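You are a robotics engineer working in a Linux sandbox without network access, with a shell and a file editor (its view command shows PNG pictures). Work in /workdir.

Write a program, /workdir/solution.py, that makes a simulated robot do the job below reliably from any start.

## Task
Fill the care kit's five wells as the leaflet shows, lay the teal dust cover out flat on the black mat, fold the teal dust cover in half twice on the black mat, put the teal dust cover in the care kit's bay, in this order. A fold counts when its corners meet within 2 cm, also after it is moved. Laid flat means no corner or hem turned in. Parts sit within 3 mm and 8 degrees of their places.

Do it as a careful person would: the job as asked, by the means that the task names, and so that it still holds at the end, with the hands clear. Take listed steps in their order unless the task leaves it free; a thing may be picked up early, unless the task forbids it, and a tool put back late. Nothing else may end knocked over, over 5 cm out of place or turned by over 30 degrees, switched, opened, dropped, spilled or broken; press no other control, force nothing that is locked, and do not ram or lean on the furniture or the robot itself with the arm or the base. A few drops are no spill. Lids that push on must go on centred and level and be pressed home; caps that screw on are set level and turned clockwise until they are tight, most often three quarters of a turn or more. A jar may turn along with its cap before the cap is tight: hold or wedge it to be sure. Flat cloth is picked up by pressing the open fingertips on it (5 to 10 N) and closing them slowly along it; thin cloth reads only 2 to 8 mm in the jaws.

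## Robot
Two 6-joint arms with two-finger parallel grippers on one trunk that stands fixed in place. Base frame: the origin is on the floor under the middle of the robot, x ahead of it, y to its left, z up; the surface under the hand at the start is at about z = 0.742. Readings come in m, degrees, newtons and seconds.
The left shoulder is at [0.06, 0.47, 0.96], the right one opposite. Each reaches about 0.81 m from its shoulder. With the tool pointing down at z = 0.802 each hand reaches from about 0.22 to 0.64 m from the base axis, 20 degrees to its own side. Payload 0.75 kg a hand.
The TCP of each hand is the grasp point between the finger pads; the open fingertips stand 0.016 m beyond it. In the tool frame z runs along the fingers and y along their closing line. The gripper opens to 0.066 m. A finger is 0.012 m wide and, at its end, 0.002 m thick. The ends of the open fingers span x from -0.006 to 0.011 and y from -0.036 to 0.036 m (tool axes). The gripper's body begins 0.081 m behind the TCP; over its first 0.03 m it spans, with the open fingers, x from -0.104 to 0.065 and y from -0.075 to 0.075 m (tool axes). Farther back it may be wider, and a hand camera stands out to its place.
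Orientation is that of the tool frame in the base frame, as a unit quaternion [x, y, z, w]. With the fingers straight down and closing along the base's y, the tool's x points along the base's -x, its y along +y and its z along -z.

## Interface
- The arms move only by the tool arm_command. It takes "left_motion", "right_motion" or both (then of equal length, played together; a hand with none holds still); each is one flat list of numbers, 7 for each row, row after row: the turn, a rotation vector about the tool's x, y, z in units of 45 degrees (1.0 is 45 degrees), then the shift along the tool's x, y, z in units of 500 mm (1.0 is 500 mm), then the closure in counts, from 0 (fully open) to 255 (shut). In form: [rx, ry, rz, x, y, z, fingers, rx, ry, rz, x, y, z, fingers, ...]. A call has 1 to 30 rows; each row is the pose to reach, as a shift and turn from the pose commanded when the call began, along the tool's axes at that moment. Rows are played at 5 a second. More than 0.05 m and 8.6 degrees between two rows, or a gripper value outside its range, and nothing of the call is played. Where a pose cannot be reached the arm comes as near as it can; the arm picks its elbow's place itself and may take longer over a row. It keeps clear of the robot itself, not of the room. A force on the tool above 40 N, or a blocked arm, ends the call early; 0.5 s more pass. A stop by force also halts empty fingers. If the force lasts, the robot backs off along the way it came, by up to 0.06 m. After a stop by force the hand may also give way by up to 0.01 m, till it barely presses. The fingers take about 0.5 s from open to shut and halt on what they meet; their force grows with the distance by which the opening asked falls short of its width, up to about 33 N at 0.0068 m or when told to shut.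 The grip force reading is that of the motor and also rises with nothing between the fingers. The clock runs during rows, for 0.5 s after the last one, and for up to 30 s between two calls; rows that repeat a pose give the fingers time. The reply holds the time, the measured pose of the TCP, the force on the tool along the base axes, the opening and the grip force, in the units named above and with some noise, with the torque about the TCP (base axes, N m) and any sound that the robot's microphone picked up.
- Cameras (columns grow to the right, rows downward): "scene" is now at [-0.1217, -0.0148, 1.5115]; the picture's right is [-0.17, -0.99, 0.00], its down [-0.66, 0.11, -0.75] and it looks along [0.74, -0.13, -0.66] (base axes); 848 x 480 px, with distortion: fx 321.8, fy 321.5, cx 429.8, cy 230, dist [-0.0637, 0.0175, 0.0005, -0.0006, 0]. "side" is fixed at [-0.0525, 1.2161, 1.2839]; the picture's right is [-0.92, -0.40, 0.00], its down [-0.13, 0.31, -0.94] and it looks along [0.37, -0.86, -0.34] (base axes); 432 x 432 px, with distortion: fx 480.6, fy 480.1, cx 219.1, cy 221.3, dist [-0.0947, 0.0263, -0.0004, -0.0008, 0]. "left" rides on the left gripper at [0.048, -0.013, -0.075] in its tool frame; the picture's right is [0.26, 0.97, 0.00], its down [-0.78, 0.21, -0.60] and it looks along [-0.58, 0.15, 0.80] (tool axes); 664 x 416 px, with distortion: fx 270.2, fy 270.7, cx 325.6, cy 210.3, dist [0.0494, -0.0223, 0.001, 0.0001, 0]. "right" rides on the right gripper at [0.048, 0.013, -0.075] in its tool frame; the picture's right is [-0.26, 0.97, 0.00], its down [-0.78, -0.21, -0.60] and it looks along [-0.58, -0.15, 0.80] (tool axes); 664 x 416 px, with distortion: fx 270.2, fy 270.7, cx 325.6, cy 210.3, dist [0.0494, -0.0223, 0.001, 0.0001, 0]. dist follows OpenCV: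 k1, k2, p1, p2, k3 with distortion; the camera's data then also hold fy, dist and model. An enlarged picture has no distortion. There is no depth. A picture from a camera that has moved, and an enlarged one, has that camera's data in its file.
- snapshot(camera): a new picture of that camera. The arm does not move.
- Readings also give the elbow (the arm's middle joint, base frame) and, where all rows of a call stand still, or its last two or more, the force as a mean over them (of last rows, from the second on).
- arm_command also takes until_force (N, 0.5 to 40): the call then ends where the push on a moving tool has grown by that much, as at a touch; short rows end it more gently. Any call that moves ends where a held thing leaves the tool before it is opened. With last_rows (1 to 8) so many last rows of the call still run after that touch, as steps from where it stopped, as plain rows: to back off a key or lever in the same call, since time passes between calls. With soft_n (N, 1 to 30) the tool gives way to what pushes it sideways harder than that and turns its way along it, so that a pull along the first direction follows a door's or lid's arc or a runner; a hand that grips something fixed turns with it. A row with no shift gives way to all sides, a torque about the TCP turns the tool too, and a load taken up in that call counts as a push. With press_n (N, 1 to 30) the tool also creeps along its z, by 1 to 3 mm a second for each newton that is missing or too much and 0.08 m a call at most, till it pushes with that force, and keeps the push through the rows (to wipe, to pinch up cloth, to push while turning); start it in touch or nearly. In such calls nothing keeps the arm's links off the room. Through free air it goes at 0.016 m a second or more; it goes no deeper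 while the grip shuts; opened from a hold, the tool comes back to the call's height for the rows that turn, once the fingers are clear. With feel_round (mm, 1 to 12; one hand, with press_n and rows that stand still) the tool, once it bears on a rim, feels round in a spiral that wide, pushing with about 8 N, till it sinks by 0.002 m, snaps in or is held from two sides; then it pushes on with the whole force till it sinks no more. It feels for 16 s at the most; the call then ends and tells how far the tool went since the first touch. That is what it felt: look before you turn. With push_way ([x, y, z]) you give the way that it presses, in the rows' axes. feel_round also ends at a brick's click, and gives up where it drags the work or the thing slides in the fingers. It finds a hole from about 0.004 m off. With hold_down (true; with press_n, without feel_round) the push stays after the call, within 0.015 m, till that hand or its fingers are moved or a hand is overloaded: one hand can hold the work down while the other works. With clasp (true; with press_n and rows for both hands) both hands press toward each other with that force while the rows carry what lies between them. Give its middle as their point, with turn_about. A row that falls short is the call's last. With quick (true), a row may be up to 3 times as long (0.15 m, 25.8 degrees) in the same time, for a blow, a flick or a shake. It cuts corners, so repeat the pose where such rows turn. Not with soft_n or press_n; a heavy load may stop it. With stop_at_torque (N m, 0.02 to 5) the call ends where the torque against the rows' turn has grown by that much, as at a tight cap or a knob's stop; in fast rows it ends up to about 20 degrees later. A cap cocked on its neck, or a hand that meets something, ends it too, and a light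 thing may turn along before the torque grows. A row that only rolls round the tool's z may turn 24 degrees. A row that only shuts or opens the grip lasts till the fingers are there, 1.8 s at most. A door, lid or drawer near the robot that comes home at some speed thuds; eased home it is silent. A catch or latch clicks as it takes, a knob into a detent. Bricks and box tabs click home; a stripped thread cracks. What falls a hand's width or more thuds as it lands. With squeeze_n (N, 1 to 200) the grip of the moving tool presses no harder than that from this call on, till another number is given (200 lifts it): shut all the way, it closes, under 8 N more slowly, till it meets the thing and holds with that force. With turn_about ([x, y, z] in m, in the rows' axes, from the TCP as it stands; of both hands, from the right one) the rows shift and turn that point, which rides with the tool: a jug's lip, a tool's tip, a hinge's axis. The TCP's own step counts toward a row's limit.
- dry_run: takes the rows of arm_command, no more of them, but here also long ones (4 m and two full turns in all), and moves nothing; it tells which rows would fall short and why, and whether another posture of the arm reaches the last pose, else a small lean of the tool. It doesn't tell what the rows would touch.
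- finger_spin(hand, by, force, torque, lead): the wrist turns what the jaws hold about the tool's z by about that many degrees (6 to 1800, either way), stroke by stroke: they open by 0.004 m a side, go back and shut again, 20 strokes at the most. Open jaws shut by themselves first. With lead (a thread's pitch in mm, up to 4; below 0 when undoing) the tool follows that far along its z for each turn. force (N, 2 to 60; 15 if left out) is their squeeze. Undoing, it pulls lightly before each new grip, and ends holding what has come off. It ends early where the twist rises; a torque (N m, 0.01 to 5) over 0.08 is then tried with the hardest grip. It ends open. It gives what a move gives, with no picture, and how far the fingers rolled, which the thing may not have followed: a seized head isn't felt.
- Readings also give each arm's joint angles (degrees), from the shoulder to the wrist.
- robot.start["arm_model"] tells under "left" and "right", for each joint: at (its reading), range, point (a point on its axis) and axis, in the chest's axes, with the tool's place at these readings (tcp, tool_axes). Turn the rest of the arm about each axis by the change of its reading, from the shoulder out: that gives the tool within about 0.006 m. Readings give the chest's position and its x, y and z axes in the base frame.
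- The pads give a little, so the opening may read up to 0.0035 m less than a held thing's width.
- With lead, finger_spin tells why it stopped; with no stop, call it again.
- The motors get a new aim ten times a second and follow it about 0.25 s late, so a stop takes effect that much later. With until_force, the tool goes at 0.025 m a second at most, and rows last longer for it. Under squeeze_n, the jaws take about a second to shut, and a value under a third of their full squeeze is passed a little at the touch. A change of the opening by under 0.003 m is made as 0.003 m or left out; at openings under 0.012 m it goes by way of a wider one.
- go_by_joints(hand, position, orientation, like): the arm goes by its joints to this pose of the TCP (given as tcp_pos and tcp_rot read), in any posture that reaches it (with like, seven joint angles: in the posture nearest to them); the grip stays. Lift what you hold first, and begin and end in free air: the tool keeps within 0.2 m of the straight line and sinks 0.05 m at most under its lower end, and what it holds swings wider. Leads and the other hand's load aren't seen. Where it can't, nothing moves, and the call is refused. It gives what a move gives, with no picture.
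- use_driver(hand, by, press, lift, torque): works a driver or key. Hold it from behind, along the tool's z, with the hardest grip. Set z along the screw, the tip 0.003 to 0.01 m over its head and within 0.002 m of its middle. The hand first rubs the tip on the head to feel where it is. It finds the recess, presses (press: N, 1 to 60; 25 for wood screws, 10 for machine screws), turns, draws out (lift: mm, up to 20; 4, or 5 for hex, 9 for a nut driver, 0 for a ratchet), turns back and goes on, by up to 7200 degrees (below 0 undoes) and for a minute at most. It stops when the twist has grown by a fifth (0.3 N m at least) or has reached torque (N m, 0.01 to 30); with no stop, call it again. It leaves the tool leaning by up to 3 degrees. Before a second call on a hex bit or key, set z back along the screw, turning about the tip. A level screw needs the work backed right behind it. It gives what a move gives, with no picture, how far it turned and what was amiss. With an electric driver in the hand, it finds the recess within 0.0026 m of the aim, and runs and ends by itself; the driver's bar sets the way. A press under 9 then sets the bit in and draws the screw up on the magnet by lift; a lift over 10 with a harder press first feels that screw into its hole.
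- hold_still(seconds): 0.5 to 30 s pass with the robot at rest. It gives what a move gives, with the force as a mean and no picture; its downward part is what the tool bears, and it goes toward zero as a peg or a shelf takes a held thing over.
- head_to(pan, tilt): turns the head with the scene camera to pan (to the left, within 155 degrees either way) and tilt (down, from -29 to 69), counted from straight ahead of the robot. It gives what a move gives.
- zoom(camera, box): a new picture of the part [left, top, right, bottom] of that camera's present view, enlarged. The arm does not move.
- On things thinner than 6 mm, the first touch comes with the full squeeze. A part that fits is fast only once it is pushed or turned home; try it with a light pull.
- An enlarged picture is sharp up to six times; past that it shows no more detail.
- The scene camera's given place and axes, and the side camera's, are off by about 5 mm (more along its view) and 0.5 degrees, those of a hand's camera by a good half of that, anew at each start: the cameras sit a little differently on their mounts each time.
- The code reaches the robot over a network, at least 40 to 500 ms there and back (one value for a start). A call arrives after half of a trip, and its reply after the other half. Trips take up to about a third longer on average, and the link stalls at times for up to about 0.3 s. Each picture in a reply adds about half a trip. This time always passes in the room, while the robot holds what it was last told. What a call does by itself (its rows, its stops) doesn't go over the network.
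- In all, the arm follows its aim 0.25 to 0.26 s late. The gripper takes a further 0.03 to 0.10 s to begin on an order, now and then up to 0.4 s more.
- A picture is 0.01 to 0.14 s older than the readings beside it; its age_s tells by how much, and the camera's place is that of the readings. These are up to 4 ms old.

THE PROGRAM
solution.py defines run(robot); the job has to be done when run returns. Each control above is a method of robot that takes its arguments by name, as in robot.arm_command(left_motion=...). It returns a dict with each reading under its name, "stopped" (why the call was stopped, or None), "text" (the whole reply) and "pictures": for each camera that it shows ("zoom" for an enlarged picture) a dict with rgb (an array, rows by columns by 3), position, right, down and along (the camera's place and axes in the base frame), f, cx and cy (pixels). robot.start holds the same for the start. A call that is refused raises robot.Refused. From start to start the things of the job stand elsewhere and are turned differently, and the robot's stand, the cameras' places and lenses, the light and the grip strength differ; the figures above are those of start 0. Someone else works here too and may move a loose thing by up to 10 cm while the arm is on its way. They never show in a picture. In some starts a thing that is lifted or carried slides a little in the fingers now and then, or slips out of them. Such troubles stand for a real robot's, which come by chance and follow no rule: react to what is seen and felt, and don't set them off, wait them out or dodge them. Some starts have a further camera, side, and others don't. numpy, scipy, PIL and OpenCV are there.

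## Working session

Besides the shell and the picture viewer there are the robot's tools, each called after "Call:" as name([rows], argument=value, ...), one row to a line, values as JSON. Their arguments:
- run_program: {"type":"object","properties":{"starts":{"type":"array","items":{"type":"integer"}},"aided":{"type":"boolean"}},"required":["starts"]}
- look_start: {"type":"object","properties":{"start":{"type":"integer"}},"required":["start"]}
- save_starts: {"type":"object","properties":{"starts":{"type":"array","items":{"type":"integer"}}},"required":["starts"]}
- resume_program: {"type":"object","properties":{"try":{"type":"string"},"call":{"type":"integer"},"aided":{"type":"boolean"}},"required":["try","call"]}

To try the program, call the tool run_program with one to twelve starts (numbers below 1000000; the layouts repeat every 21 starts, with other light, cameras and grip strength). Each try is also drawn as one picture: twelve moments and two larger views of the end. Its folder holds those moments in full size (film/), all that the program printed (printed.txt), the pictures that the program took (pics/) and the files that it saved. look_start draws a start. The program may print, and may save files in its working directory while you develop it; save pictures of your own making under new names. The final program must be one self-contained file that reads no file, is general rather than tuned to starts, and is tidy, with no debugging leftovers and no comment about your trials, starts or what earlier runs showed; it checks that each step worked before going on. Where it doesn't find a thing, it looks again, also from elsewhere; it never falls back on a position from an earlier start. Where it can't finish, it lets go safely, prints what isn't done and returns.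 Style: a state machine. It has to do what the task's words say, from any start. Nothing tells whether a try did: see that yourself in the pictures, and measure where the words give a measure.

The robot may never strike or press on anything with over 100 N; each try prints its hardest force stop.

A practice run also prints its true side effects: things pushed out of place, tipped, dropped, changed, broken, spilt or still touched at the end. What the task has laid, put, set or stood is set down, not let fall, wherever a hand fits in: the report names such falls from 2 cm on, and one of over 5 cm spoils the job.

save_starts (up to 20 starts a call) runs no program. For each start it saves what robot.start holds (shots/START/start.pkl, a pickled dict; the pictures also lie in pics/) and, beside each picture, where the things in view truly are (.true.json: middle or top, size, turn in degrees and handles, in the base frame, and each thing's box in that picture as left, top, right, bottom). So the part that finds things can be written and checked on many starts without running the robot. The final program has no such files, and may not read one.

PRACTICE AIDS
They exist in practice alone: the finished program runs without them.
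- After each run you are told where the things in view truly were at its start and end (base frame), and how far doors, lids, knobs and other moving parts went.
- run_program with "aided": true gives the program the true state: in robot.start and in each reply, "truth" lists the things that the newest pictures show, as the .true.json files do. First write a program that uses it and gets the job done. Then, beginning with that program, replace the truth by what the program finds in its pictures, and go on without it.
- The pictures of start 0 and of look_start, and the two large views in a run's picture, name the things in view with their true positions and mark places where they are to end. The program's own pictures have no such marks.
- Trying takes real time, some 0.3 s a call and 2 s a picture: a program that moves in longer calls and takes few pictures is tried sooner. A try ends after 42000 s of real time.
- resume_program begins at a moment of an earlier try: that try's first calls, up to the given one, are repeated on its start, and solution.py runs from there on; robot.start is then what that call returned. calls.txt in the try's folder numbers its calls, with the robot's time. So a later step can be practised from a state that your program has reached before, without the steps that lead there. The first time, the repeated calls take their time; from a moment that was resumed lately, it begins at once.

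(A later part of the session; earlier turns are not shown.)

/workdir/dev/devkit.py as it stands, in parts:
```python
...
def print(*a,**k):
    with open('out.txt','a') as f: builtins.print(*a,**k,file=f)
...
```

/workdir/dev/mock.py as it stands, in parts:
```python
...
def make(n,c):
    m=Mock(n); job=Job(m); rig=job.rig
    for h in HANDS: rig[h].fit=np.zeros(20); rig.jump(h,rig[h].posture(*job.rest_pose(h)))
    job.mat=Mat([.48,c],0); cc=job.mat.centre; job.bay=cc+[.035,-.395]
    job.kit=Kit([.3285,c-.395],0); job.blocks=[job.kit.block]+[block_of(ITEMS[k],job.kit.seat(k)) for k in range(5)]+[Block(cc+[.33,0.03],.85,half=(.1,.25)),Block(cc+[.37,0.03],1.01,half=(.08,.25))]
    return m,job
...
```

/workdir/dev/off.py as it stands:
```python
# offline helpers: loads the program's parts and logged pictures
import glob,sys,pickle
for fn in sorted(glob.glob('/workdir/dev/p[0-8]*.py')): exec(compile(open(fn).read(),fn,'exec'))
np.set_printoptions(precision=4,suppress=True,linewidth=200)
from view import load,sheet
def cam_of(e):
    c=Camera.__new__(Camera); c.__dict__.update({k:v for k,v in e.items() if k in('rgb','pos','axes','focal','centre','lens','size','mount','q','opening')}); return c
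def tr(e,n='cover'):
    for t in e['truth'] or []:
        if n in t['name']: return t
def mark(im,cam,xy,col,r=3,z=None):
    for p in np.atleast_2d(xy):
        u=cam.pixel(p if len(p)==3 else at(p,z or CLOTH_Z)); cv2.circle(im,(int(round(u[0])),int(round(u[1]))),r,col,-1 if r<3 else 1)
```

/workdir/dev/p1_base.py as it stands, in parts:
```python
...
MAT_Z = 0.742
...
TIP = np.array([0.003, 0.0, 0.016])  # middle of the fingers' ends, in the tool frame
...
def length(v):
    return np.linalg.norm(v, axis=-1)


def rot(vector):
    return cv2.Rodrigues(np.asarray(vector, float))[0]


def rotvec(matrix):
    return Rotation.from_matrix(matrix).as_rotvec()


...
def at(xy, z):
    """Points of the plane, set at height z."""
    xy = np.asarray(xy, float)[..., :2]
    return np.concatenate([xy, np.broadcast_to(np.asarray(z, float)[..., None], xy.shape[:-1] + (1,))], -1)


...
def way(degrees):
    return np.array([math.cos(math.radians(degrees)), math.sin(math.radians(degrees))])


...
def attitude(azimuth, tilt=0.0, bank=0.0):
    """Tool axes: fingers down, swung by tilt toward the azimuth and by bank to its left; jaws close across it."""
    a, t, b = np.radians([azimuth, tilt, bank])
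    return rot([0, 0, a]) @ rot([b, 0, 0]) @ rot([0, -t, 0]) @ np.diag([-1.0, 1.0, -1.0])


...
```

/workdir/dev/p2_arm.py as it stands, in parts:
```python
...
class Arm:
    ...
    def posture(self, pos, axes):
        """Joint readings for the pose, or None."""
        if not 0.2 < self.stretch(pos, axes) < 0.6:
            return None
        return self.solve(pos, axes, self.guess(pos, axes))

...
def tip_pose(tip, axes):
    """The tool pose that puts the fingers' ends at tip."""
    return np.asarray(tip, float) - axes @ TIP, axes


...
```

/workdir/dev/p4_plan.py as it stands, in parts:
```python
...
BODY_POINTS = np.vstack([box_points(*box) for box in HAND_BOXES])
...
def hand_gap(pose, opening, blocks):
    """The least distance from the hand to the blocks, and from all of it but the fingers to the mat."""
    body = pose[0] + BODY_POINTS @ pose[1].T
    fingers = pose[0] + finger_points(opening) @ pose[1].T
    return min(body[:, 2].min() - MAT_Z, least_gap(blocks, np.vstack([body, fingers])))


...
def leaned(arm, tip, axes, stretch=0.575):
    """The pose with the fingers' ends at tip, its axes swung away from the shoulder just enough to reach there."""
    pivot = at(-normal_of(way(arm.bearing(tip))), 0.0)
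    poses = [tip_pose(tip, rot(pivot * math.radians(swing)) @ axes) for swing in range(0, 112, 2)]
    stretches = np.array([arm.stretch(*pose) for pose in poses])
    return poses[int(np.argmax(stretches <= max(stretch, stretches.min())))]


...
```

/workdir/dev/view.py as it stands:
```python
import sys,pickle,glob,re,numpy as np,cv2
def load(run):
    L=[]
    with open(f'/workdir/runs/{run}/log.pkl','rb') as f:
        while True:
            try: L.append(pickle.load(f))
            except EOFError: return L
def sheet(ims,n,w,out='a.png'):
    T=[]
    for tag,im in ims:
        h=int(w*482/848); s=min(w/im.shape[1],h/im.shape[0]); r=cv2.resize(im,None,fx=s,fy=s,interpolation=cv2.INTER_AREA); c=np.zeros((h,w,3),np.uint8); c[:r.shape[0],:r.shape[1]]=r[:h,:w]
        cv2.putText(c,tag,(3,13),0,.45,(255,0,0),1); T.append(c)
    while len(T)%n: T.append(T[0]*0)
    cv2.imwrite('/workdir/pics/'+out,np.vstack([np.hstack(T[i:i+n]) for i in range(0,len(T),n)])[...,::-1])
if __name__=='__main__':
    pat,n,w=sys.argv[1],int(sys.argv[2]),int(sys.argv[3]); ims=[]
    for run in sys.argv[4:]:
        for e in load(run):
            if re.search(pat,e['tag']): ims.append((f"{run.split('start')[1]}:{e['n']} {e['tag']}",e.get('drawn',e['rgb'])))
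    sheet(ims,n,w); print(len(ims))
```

```bash
cd /workdir/dev; cat p2_arm.py; cat p6_cloth.py
```

```text
# ---------------------------------------------------------------- arms

JOINTS = [0, 1, 3, 4, 5, 6]
WRIST_BACK = 0.2  # from the TCP back to the wrist
ELBOW_STRAIGHT = math.radians(11)


class Arm:
    """Kinematics of one arm, as its motors read it and as it truly stands.

    The fit holds: six joint offsets, a turn and a shift of the arm's foot, a turn and a shift of the
    hand camera on its mount, and the flex of elbow and wrist under the arm's weight.
    """

    FIT_MEAN = np.r_[np.zeros(18), -0.001, -0.002]
    FIT_SPREAD = np.r_[[0.02, 0.01, 0.01, 0.06, 0.02, 0.02], [0.008] * 3, [0.008] * 3, [0.004] * 3, [0.002] * 3,
                       0.0005, 0.001]

    def __init__(self, name, start):
        model, chest = start["arm_model"][name], np.array(start["chest position"], float)
        frame = np.array(start["chest axes"], float).T
        self.name = name
        self.zero = np.radians(np.array(model["at"], float)[JOINTS])
        self.limits = np.radians(np.array(model["range"], float)[JOINTS])
        self.points = np.array(model["point"], float)[JOINTS] @ frame.T + chest
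        self.axes = unit(np.array(model["axis"], float)[JOINTS]) @ frame.T
        self.tcp = frame @ model["tcp"] + chest
        self.tool = Rotation.from_matrix(frame @ np.array(model["tool_axes"], float).T).as_matrix()
        self.shoulder = self.points[1]
        self.fit = self.FIT_MEAN.copy()
        self.grip = 0.0
        self.read(start)
        self.aim, self.adrift = self.q.copy(), True

    def read(self, reply):
        rough = np.radians(np.array(reply[self.name + "_joint angles"], float)[JOINTS])
        self.read_pos = np.array(reply[self.name + "_tcp_pos"], float)
        pos, axes, points, ways = self.chain(rough)
        shift = self.jacobian(pos, points, ways)[:3]
        self.q = rough + shift.T @ np.linalg.solve(shift @ shift.T + 1e-3 * np.eye(3), self.read_pos - pos)
        self.read_axes = self.chain(self.q)[1]
        self.opening = reply[self.name + "_width"]
        self.force = np.array(reply[self.name + "_wrist_force"], float)

    def chain(self, q):
        """Tool pose, joint places and joint axes for the joint angles q."""
        turn, shift = np.eye(3), np.zeros(3)
        points, ways = np.empty((6, 3)), np.empty((6, 3))
        for j in range(6):
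            points[j], ways[j] = turn @ self.points[j] + shift, turn @ self.axes[j]
            turn = turn @ rot(self.axes[j] * (q[j] - self.zero[j]))
            shift = points[j] - turn @ self.points[j]
        return turn @ self.tcp + shift, turn @ self.tool, points, ways

    @staticmethod
    def jacobian(pos, points, ways):
        return np.vstack([cross(ways, pos - points).T, ways.T])

    @staticmethod
    def load(pos, points, ways):
        """Rough torque of the arm's own weight on each joint."""
        middles = np.array([points[1] + points[2], points[2] + points[4], points[4] + pos]) / 2
        carried = np.array([[1, 1, 1], [1, 1, 1], [0, 1, 1], [0, 0, 1], [0, 0, 1], [0, 0, 1]]) * [7.8, 7.8, 8.8]
        lever = carried @ middles - carried.sum(1)[:, None] * points
        return lever[:, 0] * ways[:, 1] - lever[:, 1] * ways[:, 0]

    def true_chain(self, q, fit=None):
        fit = self.fit if fit is None else fit
        pos, _, points, ways = self.chain(q)
        flex = self.load(pos, points, ways) * [0, 0, fit[18], 0, fit[19], 0]
        pos, axes, points, ways = self.chain(q + fit[:6] + flex)
        turn = rot(fit[6:9])
        shift = self.shoulder + fit[9:12] - turn @ self.shoulder
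        return turn @ pos + shift, turn @ axes, points @ turn.T + shift, ways @ turn.T

    @property
    def pose(self):
        return self.true_chain(self.q)[:2]

    @property
    def tip(self):
        pos, axes = self.pose
        return pos + axes @ TIP

    def camera_pose(self, q, mount, fit=None):
        """True pose of the hand camera, whose stated place in the tool frame is mount."""
        fit = self.fit if fit is None else fit
        pos, axes = self.true_chain(q, fit)[:2]
        return axes @ rot(fit[12:15]) @ mount[0], pos + axes @ (mount[1] + fit[15:18])

    def solve(self, pos, axes, q):
        """Joint readings, near q, at which the tool truly has this pose; None where it is out of reach."""
        q = np.array(q, float)
        for _ in range(25):
            now, now_axes, points, ways = self.true_chain(q)
            error = np.r_[pos - now, cv2.Rodrigues(axes @ now_axes.T)[0].ravel()]
            if abs(error).max() < 5e-5:
                free = (q > self.limits[:, 0] + 0.05).all() and (q < self.limits[:, 1] - 0.05).all()
                return q if free and q[2] > ELBOW_STRAIGHT + 0.15 else None
            jac = self.jacobian(now, points, ways)
            step = np.linalg.solve(jac.T @ jac + 1e-6 * np.eye(6), jac.T @ error)
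            q += step * min(1.0, 0.4 / abs(step).max())
        return None

    def stretch(self, pos, axes):
        """Distance from the shoulder to the wrist, with a surcharge for a low wrist; beyond 0.59 it is out of reach."""
        wrist = pos - WRIST_BACK * axes[:, 2] - self.shoulder
        return length(wrist) + 0.27 * max(-wrist[2], 0.0)

    def bearing(self, pos):
        return heading(np.asarray(pos)[:2] - self.shoulder[:2])

    def guess(self, pos, axes):
        """Joint angles near the pose, with the elbow up and the forearm not rolled."""
        side, wrist = SIDE[self.name], pos - WRIST_BACK * axes[:, 2] - self.shoulder
        bearing = heading(wrist)
        half = math.acos(min(length(wrist) / 0.606, 0.99))
        rise = math.atan2(wrist[2], length(wrist[:2]))
        lift, bend = math.pi / 2 - rise - half - ELBOW_STRAIGHT, 2 * half + ELBOW_STRAIGHT
        tilt = math.atan2(axes[:2, 2] @ way(bearing), -axes[2, 2])
        roll = wrap(heading(axes[:2, 1]) - 90 - bearing)
        return np.array([-side * math.radians(bearing), lift, bend, 0.0, math.pi - lift - bend - tilt,
                         side * math.radians(roll)])

    def posture(self, pos, axes):
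        """Joint readings for the pose, or None."""
        if not 0.2 < self.stretch(pos, axes) < 0.6:
            return None
        return self.solve(pos, axes, self.guess(pos, axes))

    def play(self, q):
        """How far each joint sags beyond its aim, and how far friction lets it trail."""
        pos, _, points, ways = self.chain(q)
        load = self.load(pos, points, ways)
        sag = np.array([0, 0.18 * load[1], 0.1 * load[2], 0, 0, 0])
        trail = np.array([0.16, 0.35 + 0.1 * abs(load[1]), 0.45, 0.22, 0.25, 0.25])
        return np.radians(sag), np.radians(trail)


def tip_pose(tip, axes):
    """The tool pose that puts the fingers' ends at tip."""
    return np.asarray(tip, float) - axes @ TIP, axes


def blend(start, goal, share):
    """The pose part of the way between two poses."""
    return start[0] + (goal[0] - start[0]) * share, start[1] @ rot(rotvec(start[1].T @ goal[1]) * share)


def counts(opening):
    return float(np.clip(255 * (1 - opening / FULL_OPENING), 0, 255))


class Rig:
    """The robot's controls, in true coordinates and with the joints' sag and friction made up for."""

    def __init__(self, robot):
        self.robot = robot
        self.arms = {name: Arm(name, robot.start) for name in HANDS}
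        self.stopped = None
        self.head_turn, self.head_shift = np.eye(3), np.zeros(3)
        self.head = None

    def __getitem__(self, name):
        return self.arms[name]

    def note(self, reply):
        for arm in self.arms.values():
            arm.read(reply)
        self.stopped = reply["stopped"]
        return reply

    def wait(self, seconds):
        self.note(self.robot.hold_still(seconds=seconds))

    def jump(self, name, q):
        """Goes to a posture by the joints, in free air; after it the arm's aim is known exactly."""
        arm = self[name]
        aim = q - arm.play(q)[0]
        pos, axes = arm.chain(aim)[:2]
        like = np.insert(np.degrees(aim), 2, 0.0)
        self.note(self.robot.go_by_joints(hand=name, position=pos.tolist(), like=like.tolist(),
                                          orientation=Rotation.from_matrix(axes).as_quat().tolist()))
        arm.aim, arm.adrift = aim, False

    def arrive(self, postures):
        """Checks, in free air, that the hands have come to the ends of these tracks, and sets them right if not."""
        for name, track in postures.items():
            arm, limit = self[name], self[name].play(track[-1])[1] + 0.028
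            if (abs(arm.q - track[-1]) > limit).any():
                hook("astray", self, name, track[-1])
                self.jump(name, track[-1])
                if (abs(arm.q - track[-1]) > 1.5 * limit).any():
                    raise Trouble(f"the {name} hand is held up on its way")

    def send(self, tracks, **options):
        """Plays rows of joint aims and a grip, one list for each hand. False if the robot stopped early."""
        rows = {name: [np.r_[self[name].aim, self[name].grip]] for name in tracks}
        for k in range(len(next(iter(tracks.values())))):
            parts = 1
            for name, track in tracks.items():
                before, after = self[name].chain(rows[name][-1]), self[name].chain(track[k])
                turn = math.degrees(length(rotvec(before[1].T @ after[1])))
                parts = max(parts, math.ceil(length(after[0] - before[0]) / 0.048), math.ceil(turn / 8.3))
            for name, track in tracks.items():
                rows[name] += list(np.linspace(rows[name][-1], track[k], parts + 1)[1:])
        total = len(next(iter(rows.values()))) - 1
        size = math.ceil(total / math.ceil(total / 30))
        for first in range(1, total + 1, size):
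            motions = {}
            for name, track in rows.items():
                arm = self[name]
                origin, frame = arm.chain(arm.aim)[:2]
                motions[name + "_motion"] = flat = []
                for row in track[first:first + size]:
                    pos, axes = arm.chain(row)[:2]
                    flat += np.r_[np.degrees(rotvec(frame.T @ axes)) / 45, (pos - origin) @ frame / 0.5, row[6]].tolist()
            self.note(self.robot.arm_command(**motions, **options))
            for name, track in rows.items():
                arm, last = self[name], track[first:first + size][-1]
                arm.aim, arm.grip = last[:6], last[6]
                if self.stopped:
                    arm.aim, arm.adrift = arm.q - arm.play(arm.q)[0], True
            if self.stopped:
                return False
        return True

    def trace(self, paths, speed, spin, begin=None):
        """Joint readings, row by row, that take each hand along its path of poses; the hands keep in step."""
        postures = {name: [begin[name] if begin else self[name].q] for name in paths}
        now = {name: self[name].true_chain(postures[name][0])[:2] for name in paths}
        legs = len(next(iter(paths.values())))
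        spans = []
        for leg in range(legs):
            span = 1e-6
            for name, path in paths.items():
                start, goal = path[leg - 1] if leg else now[name], path[leg]
                span = max(span, length(goal[0] - start[0]) / speed,
                           math.degrees(length(rotvec(start[1].T @ goal[1]))) / spin)
            spans.append(span)
        times = np.r_[0, np.cumsum(spans)]
        for moment in np.linspace(0, times[-1], max(1, math.ceil(times[-1] / 0.2)) + 1)[1:]:
            leg = min(int(np.searchsorted(times, moment)) - 1, legs - 1)
            for name, path in paths.items():
                pose = blend(path[leg - 1] if leg else now[name], path[leg], (moment - times[leg]) / spans[leg])
                q = self[name].solve(*pose, postures[name][-1])
                if q is None:
                    raise Trouble(f"the {name} hand cannot reach {np.round(pose[0], 3)}")
                postures[name].append(q)
        return postures

    def aims(self, name, postures, opening=None):
        """Rows that lead each joint by as much as it will trail."""
        arm, rows = self[name], []
        grips = np.linspace(arm.grip, arm.grip if opening is None else counts(opening), len(postures))[1:]
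        for before, q, closure in zip(postures, postures[1:], grips):
            sag, trail = arm.play(q)
            rows.append(np.r_[q - sag + trail * np.clip((q - before) / 0.0008, -1, 1), closure])
        return rows

    def move(self, paths, speed=0.18, spin=36.0, opening=None, **options):
        """Takes hands along straight legs through the given true poses. False if the robot stopped early."""
        return self.follow(self.trace(paths, speed, spin), opening, **options)

    def follow(self, postures, opening=None, **options):
        openings = opening if isinstance(opening, dict) else dict.fromkeys(postures, opening)
        return self.send({name: self.aims(name, track, openings[name]) for name, track in postures.items()}, **options)

    def creep(self, name, goal, rows=1):
        """Rows to a near goal that lead each joint by as much as it trails now, if it goes on the same way."""
        arm = self[name]
        q = arm.solve(*goal, arm.q)
        if q is None:
            raise Trouble(f"the {name} hand cannot reach {np.round(goal[0], 3)}")
        sag, trail = arm.play(arm.q)
        error = q - arm.q
        lead = (arm.aim + sag - arm.q) * np.sign(error)
        lead = np.where(lead > 0.5 * trail, np.minimum(lead, 2 * trail), 0.85 * trail) * np.sign(error)
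        return [np.r_[np.where(abs(error) > 0.0006, step - arm.play(step)[0] + lead, arm.aim), arm.grip]
                for step in np.linspace(arm.q, q, rows + 1)[1:]]

    def settle(self, goals, within=0.0008, tries=4):
        """Works off what is left between the hands and their goals, in free air."""
        for _ in range(tries):
            tracks = {name: self.creep(name, (pos, axes)) for name, (pos, axes) in goals.items()
                      if length(self[name].pose[0] - pos) > within or length(rotvec(self[name].pose[1].T @ axes)) > 0.012}
            if not tracks or not self.send(tracks):
                return

    def jaws(self, names, opening, rows=1, **options):
        """Changes the opening over so many rows while the arms hold their aims."""
        tracks = {name: [np.r_[self[name].aim, closure]
                         for closure in np.linspace(self[name].grip, counts(opening), rows + 1)[1:]] for name in names}
        return self.send(tracks, **options)

    def turn_head(self, pan, tilt):
        self.note(self.robot.head_to(pan=pan, tilt=tilt))
        self.wait(0.5)

    def _true_camera(self, name, picture):
        camera = Camera(picture)
        if name == "scene":
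            return camera.placed(camera.axes @ self.head_turn, camera.pos + camera.axes @ self.head_shift)
        arm = self[name]
        camera.mount = arm.read_axes.T @ camera.axes, (camera.pos - arm.read_pos) @ arm.read_axes
        camera.q, camera.opening = arm.q, arm.opening
        camera.axes, camera.pos = arm.camera_pose(arm.q, camera.mount)
        return camera

    def look(self, name):
        camera = self._true_camera(name, self.robot.snapshot(camera=name)["pictures"][name])
        if name == "scene":
            self.head = camera
        return camera

    def enlarge(self, points, margin=6):
        """An enlarged picture from the head camera that holds all these points."""
        pixels = self.head.pixel(points)
        low = np.clip(pixels.min(0) - margin, 0, self.head.size - 21)
        high = np.clip(pixels.max(0) + margin, low + 20, self.head.size - 1)
        reply = self.robot.zoom(camera="scene", box=[int(v) for v in (*low, *high)])
        return self._true_camera("scene", reply["pictures"]["zoom"])


# ---------------------------------------------------------------- seeing the cloth

CLOTH = np.array([0.30, 0.44])  # along x and y, once it is laid out
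STRIP, PACKET = CLOTH / [2, 1], CLOTH / 2
HEM_SPAN, DIAGONAL_SPAN = 0.422, 0.485  # between two pinches, when the cloth is taut
CLOTH_Z = MAT_Z + 0.0012

Tip = collections.namedtuple("Tip", "point inward angle clutter")


def teal(camera):
    """Mask of the cloth's colour."""
    red, green, blue = cv2.split(cv2.GaussianBlur(camera.rgb.astype(np.float32), (0, 0), 0.8))
    cyan = np.minimum(green, blue)
    return (cyan - red > 0.24 * cyan + 4) & (abs(green - blue) < 0.55 * (np.maximum(green, blue) - red))


def dark_lines(camera, mask):
    """The thin shadows that hems and folds throw on the cloth below them, from 0 to 1."""
    value = cv2.GaussianBlur(np.log(camera.rgb[..., 1:].astype(np.float32).mean(2) + 3), (0, 0), 1.0)
    xx, yy, xy = (cv2.Sobel(value, -1, dx, dy, ksize=3) / 4 for dx, dy in ((2, 0), (0, 2), (1, 1)))
    ridge = (xx + yy) / 2 + np.hypot((xx - yy) / 2, xy)
    within = cv2.erode(mask.astype(np.uint8), np.ones((5, 5), np.uint8)) > 0
    grain = max(float(np.median(ridge[within])), 0.002) if within.any() else 1.0
    return cv2.dilate(np.clip(ridge / (3 * grain) - 1, 0, 1) * within, np.ones((3, 3), np.uint8))


class Outline:
    """The cloth's silhouette and the lines within it, laid onto the mat's plane."""

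    def __init__(self, camera, contour, z):
        self.cut_off = bool(((contour < 2) | (contour > camera.size - 3)).any())
        points = camera.ground(ndimage.gaussian_filter1d(contour, 1.0, axis=0, mode="wrap"), z)[:, :2]
        if cv2.contourArea(points.astype(np.float32), True) < 0:
            points = points[::-1]
        closed = np.vstack([points, points[:1]])
        run = np.r_[0, np.cumsum(length(np.diff(closed, axis=0)))]
        marks = np.arange(0, run[-1], 0.001)
        self.points = np.c_[np.interp(marks, run, closed[:, 0]), np.interp(marks, run, closed[:, 1])]
        self.area = cv2.contourArea(points.astype(np.float32))
        self.grid = Grid(points.min(0) - 0.06, points.max(0) + 0.06, 0.001)
        self.mask = self.grid.fill(points)
        self.centre = self.grid.xy[self.mask].mean(0)
        self.depth = self.grid.cell * (ndimage.distance_transform_edt(self.mask) - ndimage.distance_transform_edt(~self.mask))
        seen = cv2.fillPoly(np.zeros(camera.rgb.shape[:2], np.uint8), [contour.astype(np.int32)], 1)
        self.lines = self.grid.view(camera, z, dark_lines(camera, seen))
        self.tips = self.find_tips()

    def inside(self, xy):
        """How far inside the silhouette these points lie; below zero outside."""
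        return self.grid.read(self.depth, xy, -0.06, 1)

    def find_tips(self):
        """The places where the silhouette comes to a point."""
        def opening_angle(reach):
            ahead, behind = (np.roll(self.points, k, 0) - self.points for k in (-reach, reach))
            angle = np.arctan2((normal_of(ahead) * behind).sum(1), (ahead * behind).sum(1)) % (2 * np.pi)
            return np.degrees(angle), unit(unit(ahead) + unit(behind))

        wide, inward = opening_angle(25)
        angle = 0.6 * wide + 0.4 * opening_angle(8)[0]
        tips = []
        for i in np.flatnonzero((angle == ndimage.minimum_filter1d(angle, 51, mode="wrap")) & (angle < 150)):
            near = self.mask & (length(self.grid.xy - self.points[i]) < 0.035)
            tips.append(Tip(self.points[i], inward[i], angle[i], float(self.lines[near].mean()) if near.any() else 1.0))
        return tips

    def hem_between(self, start, end):
        """The likeliest hem from one point to another: the share of it that shows, and its length."""
        along, offsets = np.linspace(start, end, int(length(end - start) / 0.004)), np.arange(-0.06, 0.0601, 0.002)
        step = length(along[1] - along[0])
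        places = along[:, None] + offsets[:, None] * normal_of(unit(end - start))
        shows = np.maximum(self.grid.read(self.lines, places, 0.0, 1), abs(self.inside(places)) < 0.003)
        moves = np.arange(-2, 3)
        detour = 2 * (np.hypot(1, moves * 0.002 / step) - 1)
        cost, origins = abs(offsets) * 1000, []
        for row in shows[1:]:
            options = np.array([np.roll(np.r_[cost, [1e3] * 2], move)[:-2] for move in moves]) + detour[:, None]
            origins.append(moves[options.argmin(0)])
            cost = options.min(0) + 1 - row
        path = [int(np.argmin(cost + abs(offsets) * 1000))]
        for origin in reversed(origins):
            path.append(path[-1] - origin[path[-1]])
        path = np.array(path[::-1])
        rise = np.diff(ndimage.gaussian_filter1d(offsets[path], 2, mode="nearest"))
        return float(shows[np.arange(len(path)), path].mean()), float(np.hypot(step, rise).sum())

    def long_hems(self):
        """Pairs of tips that look like the ends of a long hem, as (doubt, left tip, right tip), best first."""
        found = []
        for one, two in itertools.combinations([tip for tip in self.tips if tip.angle < 135], 2):
            if CLOTH[1] - 0.09 < length(one.point - two.point) < CLOTH[1] + 0.025:
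                share, span = self.hem_between(one.point, two.point)
                ends = sum(2 * tip.clutter + max(0.0, tip.angle - 100) / 100 for tip in (one, two))
                far_side = (one.point[0] + two.point[0]) / 2 > self.centre[0] + 0.02
                doubt = 4 * (1 - share) + 20 * max(0.0, abs(span - CLOTH[1] + 0.005) - 0.01) + ends + 0.3 * far_side
                found.append((doubt, *sorted((one, two), key=lambda tip: -tip.point[1])))
        return sorted(found, key=lambda hem: hem[0])

    def box(self):
        """Corners of the tightest rectangle: near left, far left, far right, near right."""
        corners = cv2.boxPoints(cv2.minAreaRect(self.points.astype(np.float32))).astype(float)
        return corners[[np.argmax(corners @ way(direction)) for direction in (135, 45, -45, -135)]]

    def rectangle(self):
        """Middle of the tightest rectangle, the direction of its long sides, and its width and length."""
        middle, sides, turn = cv2.minAreaRect(self.points.astype(np.float32))
        return np.array(middle), way(turn if sides[0] > sides[1] else turn + 90), np.sort(sides)

    def edge(self, point, direction):
        """Where the silhouette ends along the direction, near this point."""
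        steps = np.arange(-0.05, 0.05, 0.0005)
        within = steps[self.inside(point + steps[:, None] * direction) > 0]
        if not len(within):
            raise Trouble("the dust cover does not lie as it should")
        return point + direction * within.max()

    def corners(self):
        """The silhouette's outermost points toward the corners of its box."""
        box = self.box()
        outward = unit(box - np.roll(box, 1, 0)) + unit(box - np.roll(box, -1, 0))
        return self.points[np.argmax(self.points @ outward.T, 0)]

    def hem_corners(self):
        """The corners as the hems near them point to them; a curled tip does not mislead here."""
        box = self.box()
        ways = np.stack([unit(box - np.roll(box, turn, 0)) for turn in (1, -1)], 1)
        return np.array([sum(out * (self.edge(corner - 0.055 * other, out) @ out) for out, other in (pair, pair[::-1]))
                         for corner, pair in zip(self.corners(), ways)])

    def tip_at(self, point):
        near = self.grid.xy[self.mask & (length(self.grid.xy - point) < 0.035)]
        return Tip(point, unit(near.mean(0) - point), 360 * len(near) * self.grid.cell ** 2 / (math.pi * 0.035 ** 2), 0.0)

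    def bite(self, spot, jaw_way, widest):
        """Middle and opening of jaws that close through the spot: astride the cloth, or else across its nearer edge."""
        steps, direction = np.arange(-0.06, 0.0601, 0.001), way(jaw_way)
        lines = spot + steps[:, None, None] * direction + np.array([[-0.006], [0.0], [0.006]]) * normal_of(direction)
        free = (self.inside(lines) < 0).all(1)
        low, high = max(steps[free & (steps < 0)], default=-0.06), min(steps[free & (steps > 0)], default=0.06)
        if high - low < 0.052:
            return spot + direction * (low + high) / 2, min(high - low + 0.018, 0.064)
        edge, sign = (low, 1) if -low < high else (high, -1)
        return spot + direction * (edge + sign * (widest / 2 - 0.007)), widest


def find_cloth(camera, z=CLOTH_Z):
    mask = cv2.morphologyEx(teal(camera).astype(np.uint8), cv2.MORPH_OPEN, np.ones((2, 2), np.uint8))
    mask = cv2.morphologyEx(mask, cv2.MORPH_CLOSE, np.ones((3, 3), np.uint8))
    contours = [c[:, 0].astype(float) for c in cv2.findContours(mask, cv2.RETR_EXTERNAL, cv2.CHAIN_APPROX_NONE)[0]
                if len(c) > 20]
    contours = [c for c in contours if (camera.ray(c)[:, 2] < -0.2).all() and camera.ground(c, z)[:, 0].min() < 0.8]
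    if not contours:
        return None
    outline = Outline(camera, max(contours, key=lambda c: cv2.contourArea(c.astype(np.float32))), z)
    return outline if outline.area > 0.003 else None
```

```bash
cd /workdir/dev; cat > e3.py <<'E'
from off import *
def corner_axes(s,hd,roll,dip=45): return attitude(hd*s,90-dip)@rot([0,0,-s*math.radians(90-roll)])
def flat(tip,A,opening): return tip_pose(np.asarray(tip)+A[:,1]*np.sign(A[2,1])*opening/2,A)
def fp(opening):
    depth=np.arange(0,.08,.002)
    return np.vstack([np.c_[TIP[0]+sx*(0.006+0.2*depth),sy*(opening/2+outer*(0.002+0.4*depth)),TIP[2]-depth] for sx in(-1,0,1) for sy in(-1,1) for outer in(0,.5,1)])
def hit(P): return ((P[:,0]>.25)&(P[:,2]<.74)).any()
for hd,dip,roll in((-117,45,0),(-105,45,0),(-105,55,0),(-108,55,0),(-105,45,-15),(-105,45,15),(-105,55,15),(-110,60,0),(-105,35,0)):
    A=corner_axes(1,hd,roll,dip); out=[]
    for x in(.222,.226,.23,.234,.238):
        for d in np.arange(-.01,.06,.001):
            p,_=flat([x,0,MAT_Z-d],A,.05)
            if hit(p+fp(.05)@A.T) or hit(p+BODY_POINTS@A.T): break
        out.append(round(d*1e3))
    p,_=flat([.23,0,MAT_Z-.015],A,.05); print(hd,dip,roll,out,'wrist',(p-.2*A[:,2]).round(3), 'x axis',A[:,0].round(2))
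E
python3 e3.py; ls ../runs | tail -5; cat ../runs/069*/out.txt | tail -40; cat mock.py | head -60
```

```text
-117 45 0 [16, 14, 11, 8, 5] wrist [0.294 0.119 0.897] x axis [-0.89  0.45 -0.  ]
-105 45 0 [22, 18, 15, 10, 7] wrist [0.268 0.13  0.897] x axis [-0.97  0.26 -0.  ]
-105 55 0 [32, 26, 21, 16, 10] wrist [0.26  0.099 0.918] x axis [-0.97  0.26 -0.  ]
-108 55 0 [30, 24, 19, 14, 10] wrist [0.265 0.097 0.918] x axis [-0.95  0.31 -0.  ]
-105 45 -15 [17, 17, 17, 12, 7] wrist [0.274 0.129 0.896] x axis [-0.98  0.07  0.18]
-105 45 15 [22, 18, 15, 12, 8] wrist [0.262 0.131 0.897] x axis [-0.89  0.43 -0.18]
-105 55 15 [30, 25, 20, 15, 10] wrist [0.253 0.101 0.918] x axis [-0.88  0.45 -0.15]
-110 60 0 [32, 27, 21, 16, 11] wrist [0.262 0.08  0.927] x axis [-0.94  0.34 -0.  ]
-105 35 0 [13, 11, 8, 6, 4] wrist [0.275 0.156 0.871] x axis [-0.97  0.26 -0.  ]
065_start10
066_start10
067_start11
068_start11
069_start11
resumed from (np.float64(0.0), '/workdir/runs/067_start11/ckpt_39.pkl')
== STATE smooth 40 t 78
G smoothed  n46 t96 top 0.758 rel [[166, 202, 1], [-145, 226, 3], [-167, -213, 2], [144, -215, 8]] max 531 plan 531 sides [312 439 311 417] w [0.0, 0.0]
== STATE fold_once 46 t 96
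  PINCH left cost 0.47 [0.4907 0.1433] w 0.052 az -92 tilt 0 (1, 1) 0
  PINCH right cost 2.21 [ 0.4761 -0.2603] w 0.052 az -92 tilt 0 (1, 1) 0
  down off [-0.2 -0.3 -0.6] n49 t108.9 l tip [0.4905 0.1429 0.7424]  F [-2.5  1.9 12.1] w 0.0524 bank 0.12 tilt -0.15
  down off [1.5 1.1 0.5] n49 t108.9 r tip [ 0.4776 -0.2591  0.7435]  F [-8.1 -3.2  8.8] w 0.0504 bank -0.04 tilt 0.23
  shut off [-0.9  0.6 -0.1] n50 t113.1 l tip [0.4898 0.1439 0.7429]  F [-10.5   8.2   1. ] w 0.0022 bank -0.13 tilt 0.17
  shut off [0.7 0.9 0.7] n50 t113.1 r tip [ 0.4768 -0.2594  0.7437]  F [10.3  5.7  2.9] w 0.0022 bank 0.19 tilt 0.11
  lift off [-0.2  0.1 -0.4] n52 t115.5 l tip [0.4905 0.1433 0.7776]  F [ 0.6 -1.9 -8.8] w 0.0022 bank -0.04 tilt -0.03
  lift off [ 0.3  0.2 -0.5] n52 t115.5 r tip [ 0.4765 -0.2601  0.7775]  F [-1.1  0.5 -9. ] w 0.0022 bank 0.28 tilt -0.02
G ridge     n52 t116 top 0.793 rel [[142, 207, 1], [-125, 223, 3], [-143, -215, 2], [125, -215, 9]] max 509 plan 509 sides [267 438 268 422] w [2.2, 2.2]
G half      n54 t117 top 0.860 rel [[92, 207, 1], [-79, 222, 2], [-96, -217, 1], [84, -212, 2]] max 463 plan 463 sides [172 438 180 418] w [2.2, 2.2]
G hanging   n56 t124 top 0.933 rel [[-206, 42, 39], [-216, 25, 44], [215, -41, 33], [208, -27, 38]] max 436 plan 436 sides [ 20 436  16 420] w [2.2, 2.2]
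G laid      n57 t129 top 0.774 rel [[-210, 47, -10], [-216, 39, -4], [212, -52, 2], [214, -36, 6]] max 438 plan 438 sides [ 12 438  17 432] w [2.2, 2.5]
== STATE take_corner 57 t 129
C [ 0.2226 -0.1518] G [ 0.244 -0.138] open 0.50 top 0.763 [[0.23, -0.141, 0.732], [0.224, -0.149, 0.737], [0.651, -0.241, 0.745], [0.654, -0.225, 0.748]] sides [0.011 0.437 0.017 0.433] diag [0.433 0.437]
   [stopped] 64 stopped in row 6 (right hand): the force on the tool passed its limit at 52 N (the readings are from after the stop); the commanded pose is now the measured one
under n64 t140.4 r tip [ 0.224  -0.1804  0.7513] err [  3.3 -60.1  11.5] [ 0.1 -0.1 -0.4] dq [-9.52 -4.7   8.34 -4.49  2.35 -5.9 ] F [-2.9 -3.1  7.4] w 0.0535 bank 45.06 tilt -0.19
shut n69 t146.0 r tip [ 0.2428 -0.1373  0.7439] err [-1.2  0.7  1.8] [ 0.2  0.1 -0.1] dq [ 0.14 -0.3   0.23  0.29  0.14  0.06] F [-2.2  1.6  6.2] w 0.0028 bank 45.23 tilt 0.04
G gripped   n70 t146 top 0.765 rel [[-206, 49, 3], [-210, 40, 14], [206, -53, 3], [209, -37, 6]] max 426 plan 426 sides [ 15 426  17 424] w [2.2, 2.8]
== STATE fold_twice 70 t 146
G hung      n73 t155 top 1.129 rel [[3, 6, 356], [11, -6, 358], [-33, -33, -4], [20, 33, -44]] max 404 plan 85 sides [ 15 366  94 401] w [2.2, 2.7]
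G drawn     n76 t161 top 0.962 rel [[135, 18, 191], [143, 7, 194], [-118, -68, 1], [-161, 42, 5]] max 360 plan 306 sides [ 14 333 118 350] w [2.2, 2.7]
tail [[ 0.555 -0.124  0.933]
 [ 0.563 -0.135  0.936]
 [ 0.302 -0.21   0.743]
 [ 0.259 -0.1    0.747]]
G landed    n78 t166 top 0.774 rel [[6, 9, 13], [6, 0, 21], [16, -60, 1], [-28, 50, 4]] max 119 plan 118 sides [ 12  64 119  54] w [2.2, 2.8]
goal [ 0.2965 -0.012 ] tips [ 0.2952 -0.0106  0.7457] [ 0.2971 -0.1391  0.7531]
G packet    n88 t182 top 0.778 rel [[3, 9, 12], [0, 2, 13], [21, -60, 1], [-23, 49, 2]] max 118 plan 118 sides [  8  67 118  49] w [44.7, 16.0]
== END None 88 181.8
# kinematic stand-in for the robot, to catch errors and reach problems offline
from off import *
import traceback
def hook(*a): pass
import off; off.hook=hook
class Mock:
    class Refused(Exception): pass
    def __init__(s,n):
        s.start=pickle.load(open(f'/workdir/shots/{n}/start.pkl','rb')); s.A={h:Arm(h,s.start) for h in HANDS}; s.t=0; s.n=0
        s.q={h:s.A[h].q.copy() for h in HANDS}; s.aim={h:s.q[h].copy() for h in HANDS}; s.w={h:.066 for h in HANDS}; s.held=.002; s.trace=[]
        for a in s.A.values(): a.fit=np.zeros(20)
    def reply(s):
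        r=dict(stopped=None,t=s.t); s.n+=1
        for h in HANDS:
            r[h+'_joint angles']=np.insert(np.degrees(s.q[h]),2,0); r[h+'_tcp_pos']=s.A[h].chain(s.q[h])[0]; r[h+'_width']=s.w[h]; r[h+'_wrist_force']=[0,0,0]; r[h+'_gripper_force']=0
        return r
    def step(s,h,aim):
        s.aim[h]=aim; sag,trail=s.A[h].play(aim); s.q[h]=np.clip(s.q[h],aim+sag-trail,aim+sag+trail)
    def ik(s,h,pos,R,q):
        a=s.A[h]; q=q.copy()
        for _ in range(30):
            p,ax,pts,ways=a.chain(q); e=np.r_[pos-p,rotvec(R@ax.T)]
            if abs(e).max()<1e-7: return q
            q+=np.linalg.solve(a.jacobian(p,pts,ways).T@a.jacobian(p,pts,ways)+1e-9*np.eye(6),a.jacobian(p,pts,ways).T@e)
        raise RuntimeError('ik')
    def arm_command(s,left_motion=None,right_motion=None,**k):
        M={h:np.reshape(m,(-1,7)) for h,m in(('left',left_motion),('right',right_motion)) if m is not None}
        base={h:s.A[h].chain(s.aim[h])[:2] for h in M}; n=len(next(iter(M.values()))); assert n<=30 and all(len(m)==n for m in M.values())
        for i in range(n):
            for h,m in M.items():
                p,R=base[h]; P=p+R@m[i,3:6]*.5; Q=R@rot(np.radians(m[i,:3]*45)); p0,R0=s.A[h].chain(s.aim[h])[:2]
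                assert length(P-p0)<=.05 and np.degrees(length(rotvec(R0.T@Q)))<=8.6 and 0<=m[i,6]<=255
                s.step(h,s.ik(h,P,Q,s.aim[h])); s.w[h]=max(.066*(1-m[i,6]/255),s.held)
            s.trace.append({h:s.q[h].copy() for h in HANDS})
        s.t+=.2*n+.8; return s.reply()
    def go_by_joints(s,hand,position,orientation,like):
        s.step(hand,np.radians(np.array(like)[JOINTS])); s.t+=2; return s.reply()
    def hold_still(s,seconds): s.t+=seconds; return s.reply()
def top_camera(poly,c):
    f=900; cam=Camera(dict(rgb=np.zeros((482,848,3),np.uint8),position=[.48,c,1.75],right=[0,-1,0],down=[-1,0,0],along=[0,0,-1],f=f,cx=424,cy=241))
    im=np.full((482,848,3),70,np.uint8); cv2.fillPoly(im,[np.round(cam.pixel(at(poly,CLOTH_Z))).astype(np.int32)],(60,170,170)); cam.rgb=im; return cam
def rect(x0,x1,y0,y1): return np.array([[x0,y0],[x1,y0],[x1,y1],[x0,y1]])
def make(n,c):
    m=Mock(n); job=Job(m); rig=job.rig
    for h in HANDS: rig[h].fit=np.zeros(20); rig.jump(h,rig[h].posture(*job.rest_pose(h)))
    job.mat=Mat([.48,c],0); cc=job.mat.centre; job.bay=cc+[.035,-.395]
    job.kit=Kit([.3285,c-.395],0); job.blocks=[job.kit.block]+[block_of(ITEMS[k],job.kit.seat(k)) for k in range(5)]+[Block(cc+[.33,0.03],.85,half=(.1,.25)),Block(cc+[.37,0.03],1.01,half=(.08,.25))]
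    return m,job
if __name__=='__main__':
  for style in ('across','perp'):
   off.PARAMS.update(style=style,closing='rows' if style=='across' else 'shift')
   for c in (.12,.07,-.08,-.18):
    m,job=make(0,c); y=c-.015*np.sign(c)+.005; S={}
    def see(tag):
        if tag=='inspect': S['k']=S.get('k',0)+1
        k=S['k']
        if tag=='inspect' and k==1: P=np.array([[.35,c+.03],[.35,c-.03],[.5,c-.07],[.6,c],[.45,c+.04]])
        elif tag=='inspect' and k==2: P=np.array([[.58,c+.26],[.35,c+.1],[.4,c+.02],[.35,c-.08],[.58,c-.22]]); P=np.array([[.58,c+.26],[.35,c-.085],[.58,c-.22]]) if style=='across' else np.array([[.58,c+.26],[.35,c+.125],[.58,c-.22]])
        elif tag=='inspect': P=rect(.305,.605,y-.21,y+.21)
        elif tag[:4]=='tail':
```

```bash
cd /workdir/dev; sed -n 1,75p p1_base.py | grep -n "def attitude" -A12; cat > e4.py <<'E'
from mock import *
m,job=make(0,.12); arm=job.rig['right']
def qt(R): return Rotation.from_matrix(R).as_quat()
ANG=12; ey=at(way(ANG),0); ex=at(way(ANG+90),0); H0=attitude(ANG)
for tipxy in((.53,.065),(.53,.04),(.51,.04)):
  for az in(-100,-85,-70,-55,-41,-20,12,100,140,167):
    for z in(.01,.03):
        p,A=leaned(arm,at(tipxy,MAT_Z+z),attitude(az),.585); q=arm.posture(p,A)
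        rel=rot(-ex*math.pi)@A@H0.T@rot(-ey*math.pi/2)
        print(tipxy,az,z,'lean %.0f'%np.degrees(np.arccos(-A[2,2])),'gap %.0f'%(1e3*hand_gap((p,A),.03,[])),'q6',q is not None and q[5].round(2),'twist %.0f'%np.degrees(length(rotvec(rel))),end=' | ')
    print()
E
python3 e4.py
```

```text
(0.53, 0.065) -100 0.01 lean 40 gap 0 q6 2.59 twist 112 | (0.53, 0.065) -100 0.03 lean 38 gap 26 q6 2.59 twist 111 | 
(0.53, 0.065) -85 0.01 lean 42 gap -4 q6 2.32 twist 124 | (0.53, 0.065) -85 0.03 lean 38 gap 28 q6 2.33 twist 122 | 
(0.53, 0.065) -70 0.01 lean 42 gap 4 q6 2.06 twist 135 | (0.53, 0.065) -70 0.03 lean 38 gap 34 q6 2.06 twist 134 | 
(0.53, 0.065) -55 0.01 lean 42 gap 16 q6 1.8 twist 148 | (0.53, 0.065) -55 0.03 lean 38 gap 46 q6 1.8 twist 146 | 
(0.53, 0.065) -41 0.01 lean 42 gap 32 q6 1.55 twist 159 | (0.53, 0.065) -41 0.03 lean 38 gap 60 q6 1.55 twist 158 | 
(0.53, 0.065) -20 0.01 lean 42 gap 20 q6 1.19 twist 177 | (0.53, 0.065) -20 0.03 lean 38 gap 50 q6 1.19 twist 175 | 
(0.53, 0.065) 12 0.01 lean 42 gap 19 q6 0.63 twist 157 | (0.53, 0.065) 12 0.03 lean 40 gap 44 q6 0.63 twist 158 | 
(0.53, 0.065) 100 0.01 lean 42 gap 17 q6 -0.89 twist 90 | (0.53, 0.065) 100 0.03 lean 40 gap 42 q6 -0.89 twist 91 | 
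(0.53, 0.065) 140 0.01 lean 42 gap 30 q6 -1.58 twist 70 | (0.53, 0.065) 140 0.03 lean 38 gap 59 q6 -1.58 twist 73 | 
(0.53, 0.065) 167 0.01 lean 42 gap 4 q6 -2.05 twist 66 | (0.53, 0.065) 167 0.03 lean 38 gap 35 q6 -2.06 twist 68 | 
(0.53, 0.04) -100 0.01 lean 32 gap 23 q6 2.57 twist 111 | (0.53, 0.04) -100 0.03 lean 30 gap 49 q6 2.57 twist 110 | 
(0.53, 0.04) -85 0.01 lean 32 gap 25 q6 2.3 twist 122 | (0.53, 0.04) -85 0.03 lean 30 gap 50 q6 2.3 twist 121 | 
(0.53, 0.04) -70 0.01 lean 34 gap 26 q6 2.04 twist 133 | (0.53, 0.04) -70 0.03 lean 30 gap 56 q6 2.04 twist 132 | 
(0.53, 0.04) -55 0.01 lean 34 gap 37 q6 1.78 twist 145 | (0.53, 0.04) -55 0.03 lean 32 gap 61 q6 1.78 twist 145 | 
(0.53, 0.04) -41 0.01 lean 34 gap 47 q6 1.53 twist 156 | (0.53, 0.04) -41 0.03 lean 32 gap 72 q6 1.53 twist 156 | 
(0.53, 0.04) -20 0.01 lean 34 gap 38 q6 1.17 twist 173 | (0.53, 0.04) -20 0.03 lean 32 gap 63 q6 1.17 twist 172 | 
(0.53, 0.04) 12 0.01 lean 34 gap 37 q6 0.61 twist 161 | (0.53, 0.04) 12 0.03 lean 32 gap 60 q6 0.61 twist 162 | 
(0.53, 0.04) 100 0.01 lean 34 gap 36 q6 -0.91 twist 95 | (0.53, 0.04) 100 0.03 lean 32 gap 61 q6 -0.91 twist 97 | 
(0.53, 0.04) 140 0.01 lean 34 gap 46 q6 -1.61 twist 76 | (0.53, 0.04) 140 0.03 lean 32 gap 70 q6 -1.61 twist 77 | 
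(0.53, 0.04) 167 0.01 lean 34 gap 24 q6 -2.08 twist 71 | (0.53, 0.04) 167 0.03 lean 30 gap 55 q6 -2.08 twist 73 | 
(0.51, 0.04) -100 0.01 lean 28 gap 34 q6 2.59 twist 110 | (0.51, 0.04) -100 0.03 lean 26 gap 60 q6 2.59 twist 109 | 
(0.51, 0.04) -85 0.01 lean 28 gap 36 q6 2.32 twist 120 | (0.51, 0.04) -85 0.03 lean 26 gap 61 q6 2.33 twist 120 | 
(0.51, 0.04) -70 0.01 lean 28 gap 41 q6 2.06 twist 131 | (0.51, 0.04) -70 0.03 lean 26 gap 66 q6 2.06 twist 131 | 
(0.51, 0.04) -55 0.01 lean 28 gap 50 q6 1.8 twist 143 | (0.51, 0.04) -55 0.03 lean 26 gap 74 q6 1.8 twist 142 | 
(0.51, 0.04) -41 0.01 lean 28 gap 60 q6 1.55 twist 154 | (0.51, 0.04) -41 0.03 lean 28 gap 80 q6 1.55 twist 154 | 
(0.51, 0.04) -20 0.01 lean 28 gap 52 q6 1.19 twist 170 | (0.51, 0.04) -20 0.03 lean 28 gap 72 q6 1.19 twist 170 | 
(0.51, 0.04) 12 0.01 lean 30 gap 43 q6 0.63 twist 163 | (0.51, 0.04) 12 0.03 lean 28 gap 67 q6 0.63 twist 164 | 
(0.51, 0.04) 100 0.01 lean 28 gap 49 q6 -0.89 twist 99 | (0.51, 0.04) 100 0.03 lean 28 gap 69 q6 -0.89 twist 99 | 
(0.51, 0.04) 140 0.01 lean 28 gap 59 q6 -1.59 twist 80 | (0.51, 0.04) 140 0.03 lean 28 gap 79 q6 -1.59 twist 80 | 
(0.51, 0.04) 167 0.01 lean 28 gap 41 q6 -2.06 twist 74 | (0.51, 0.04) 167 0.03 lean 26 gap 66 q6 -2.06 twist 75 | 
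```

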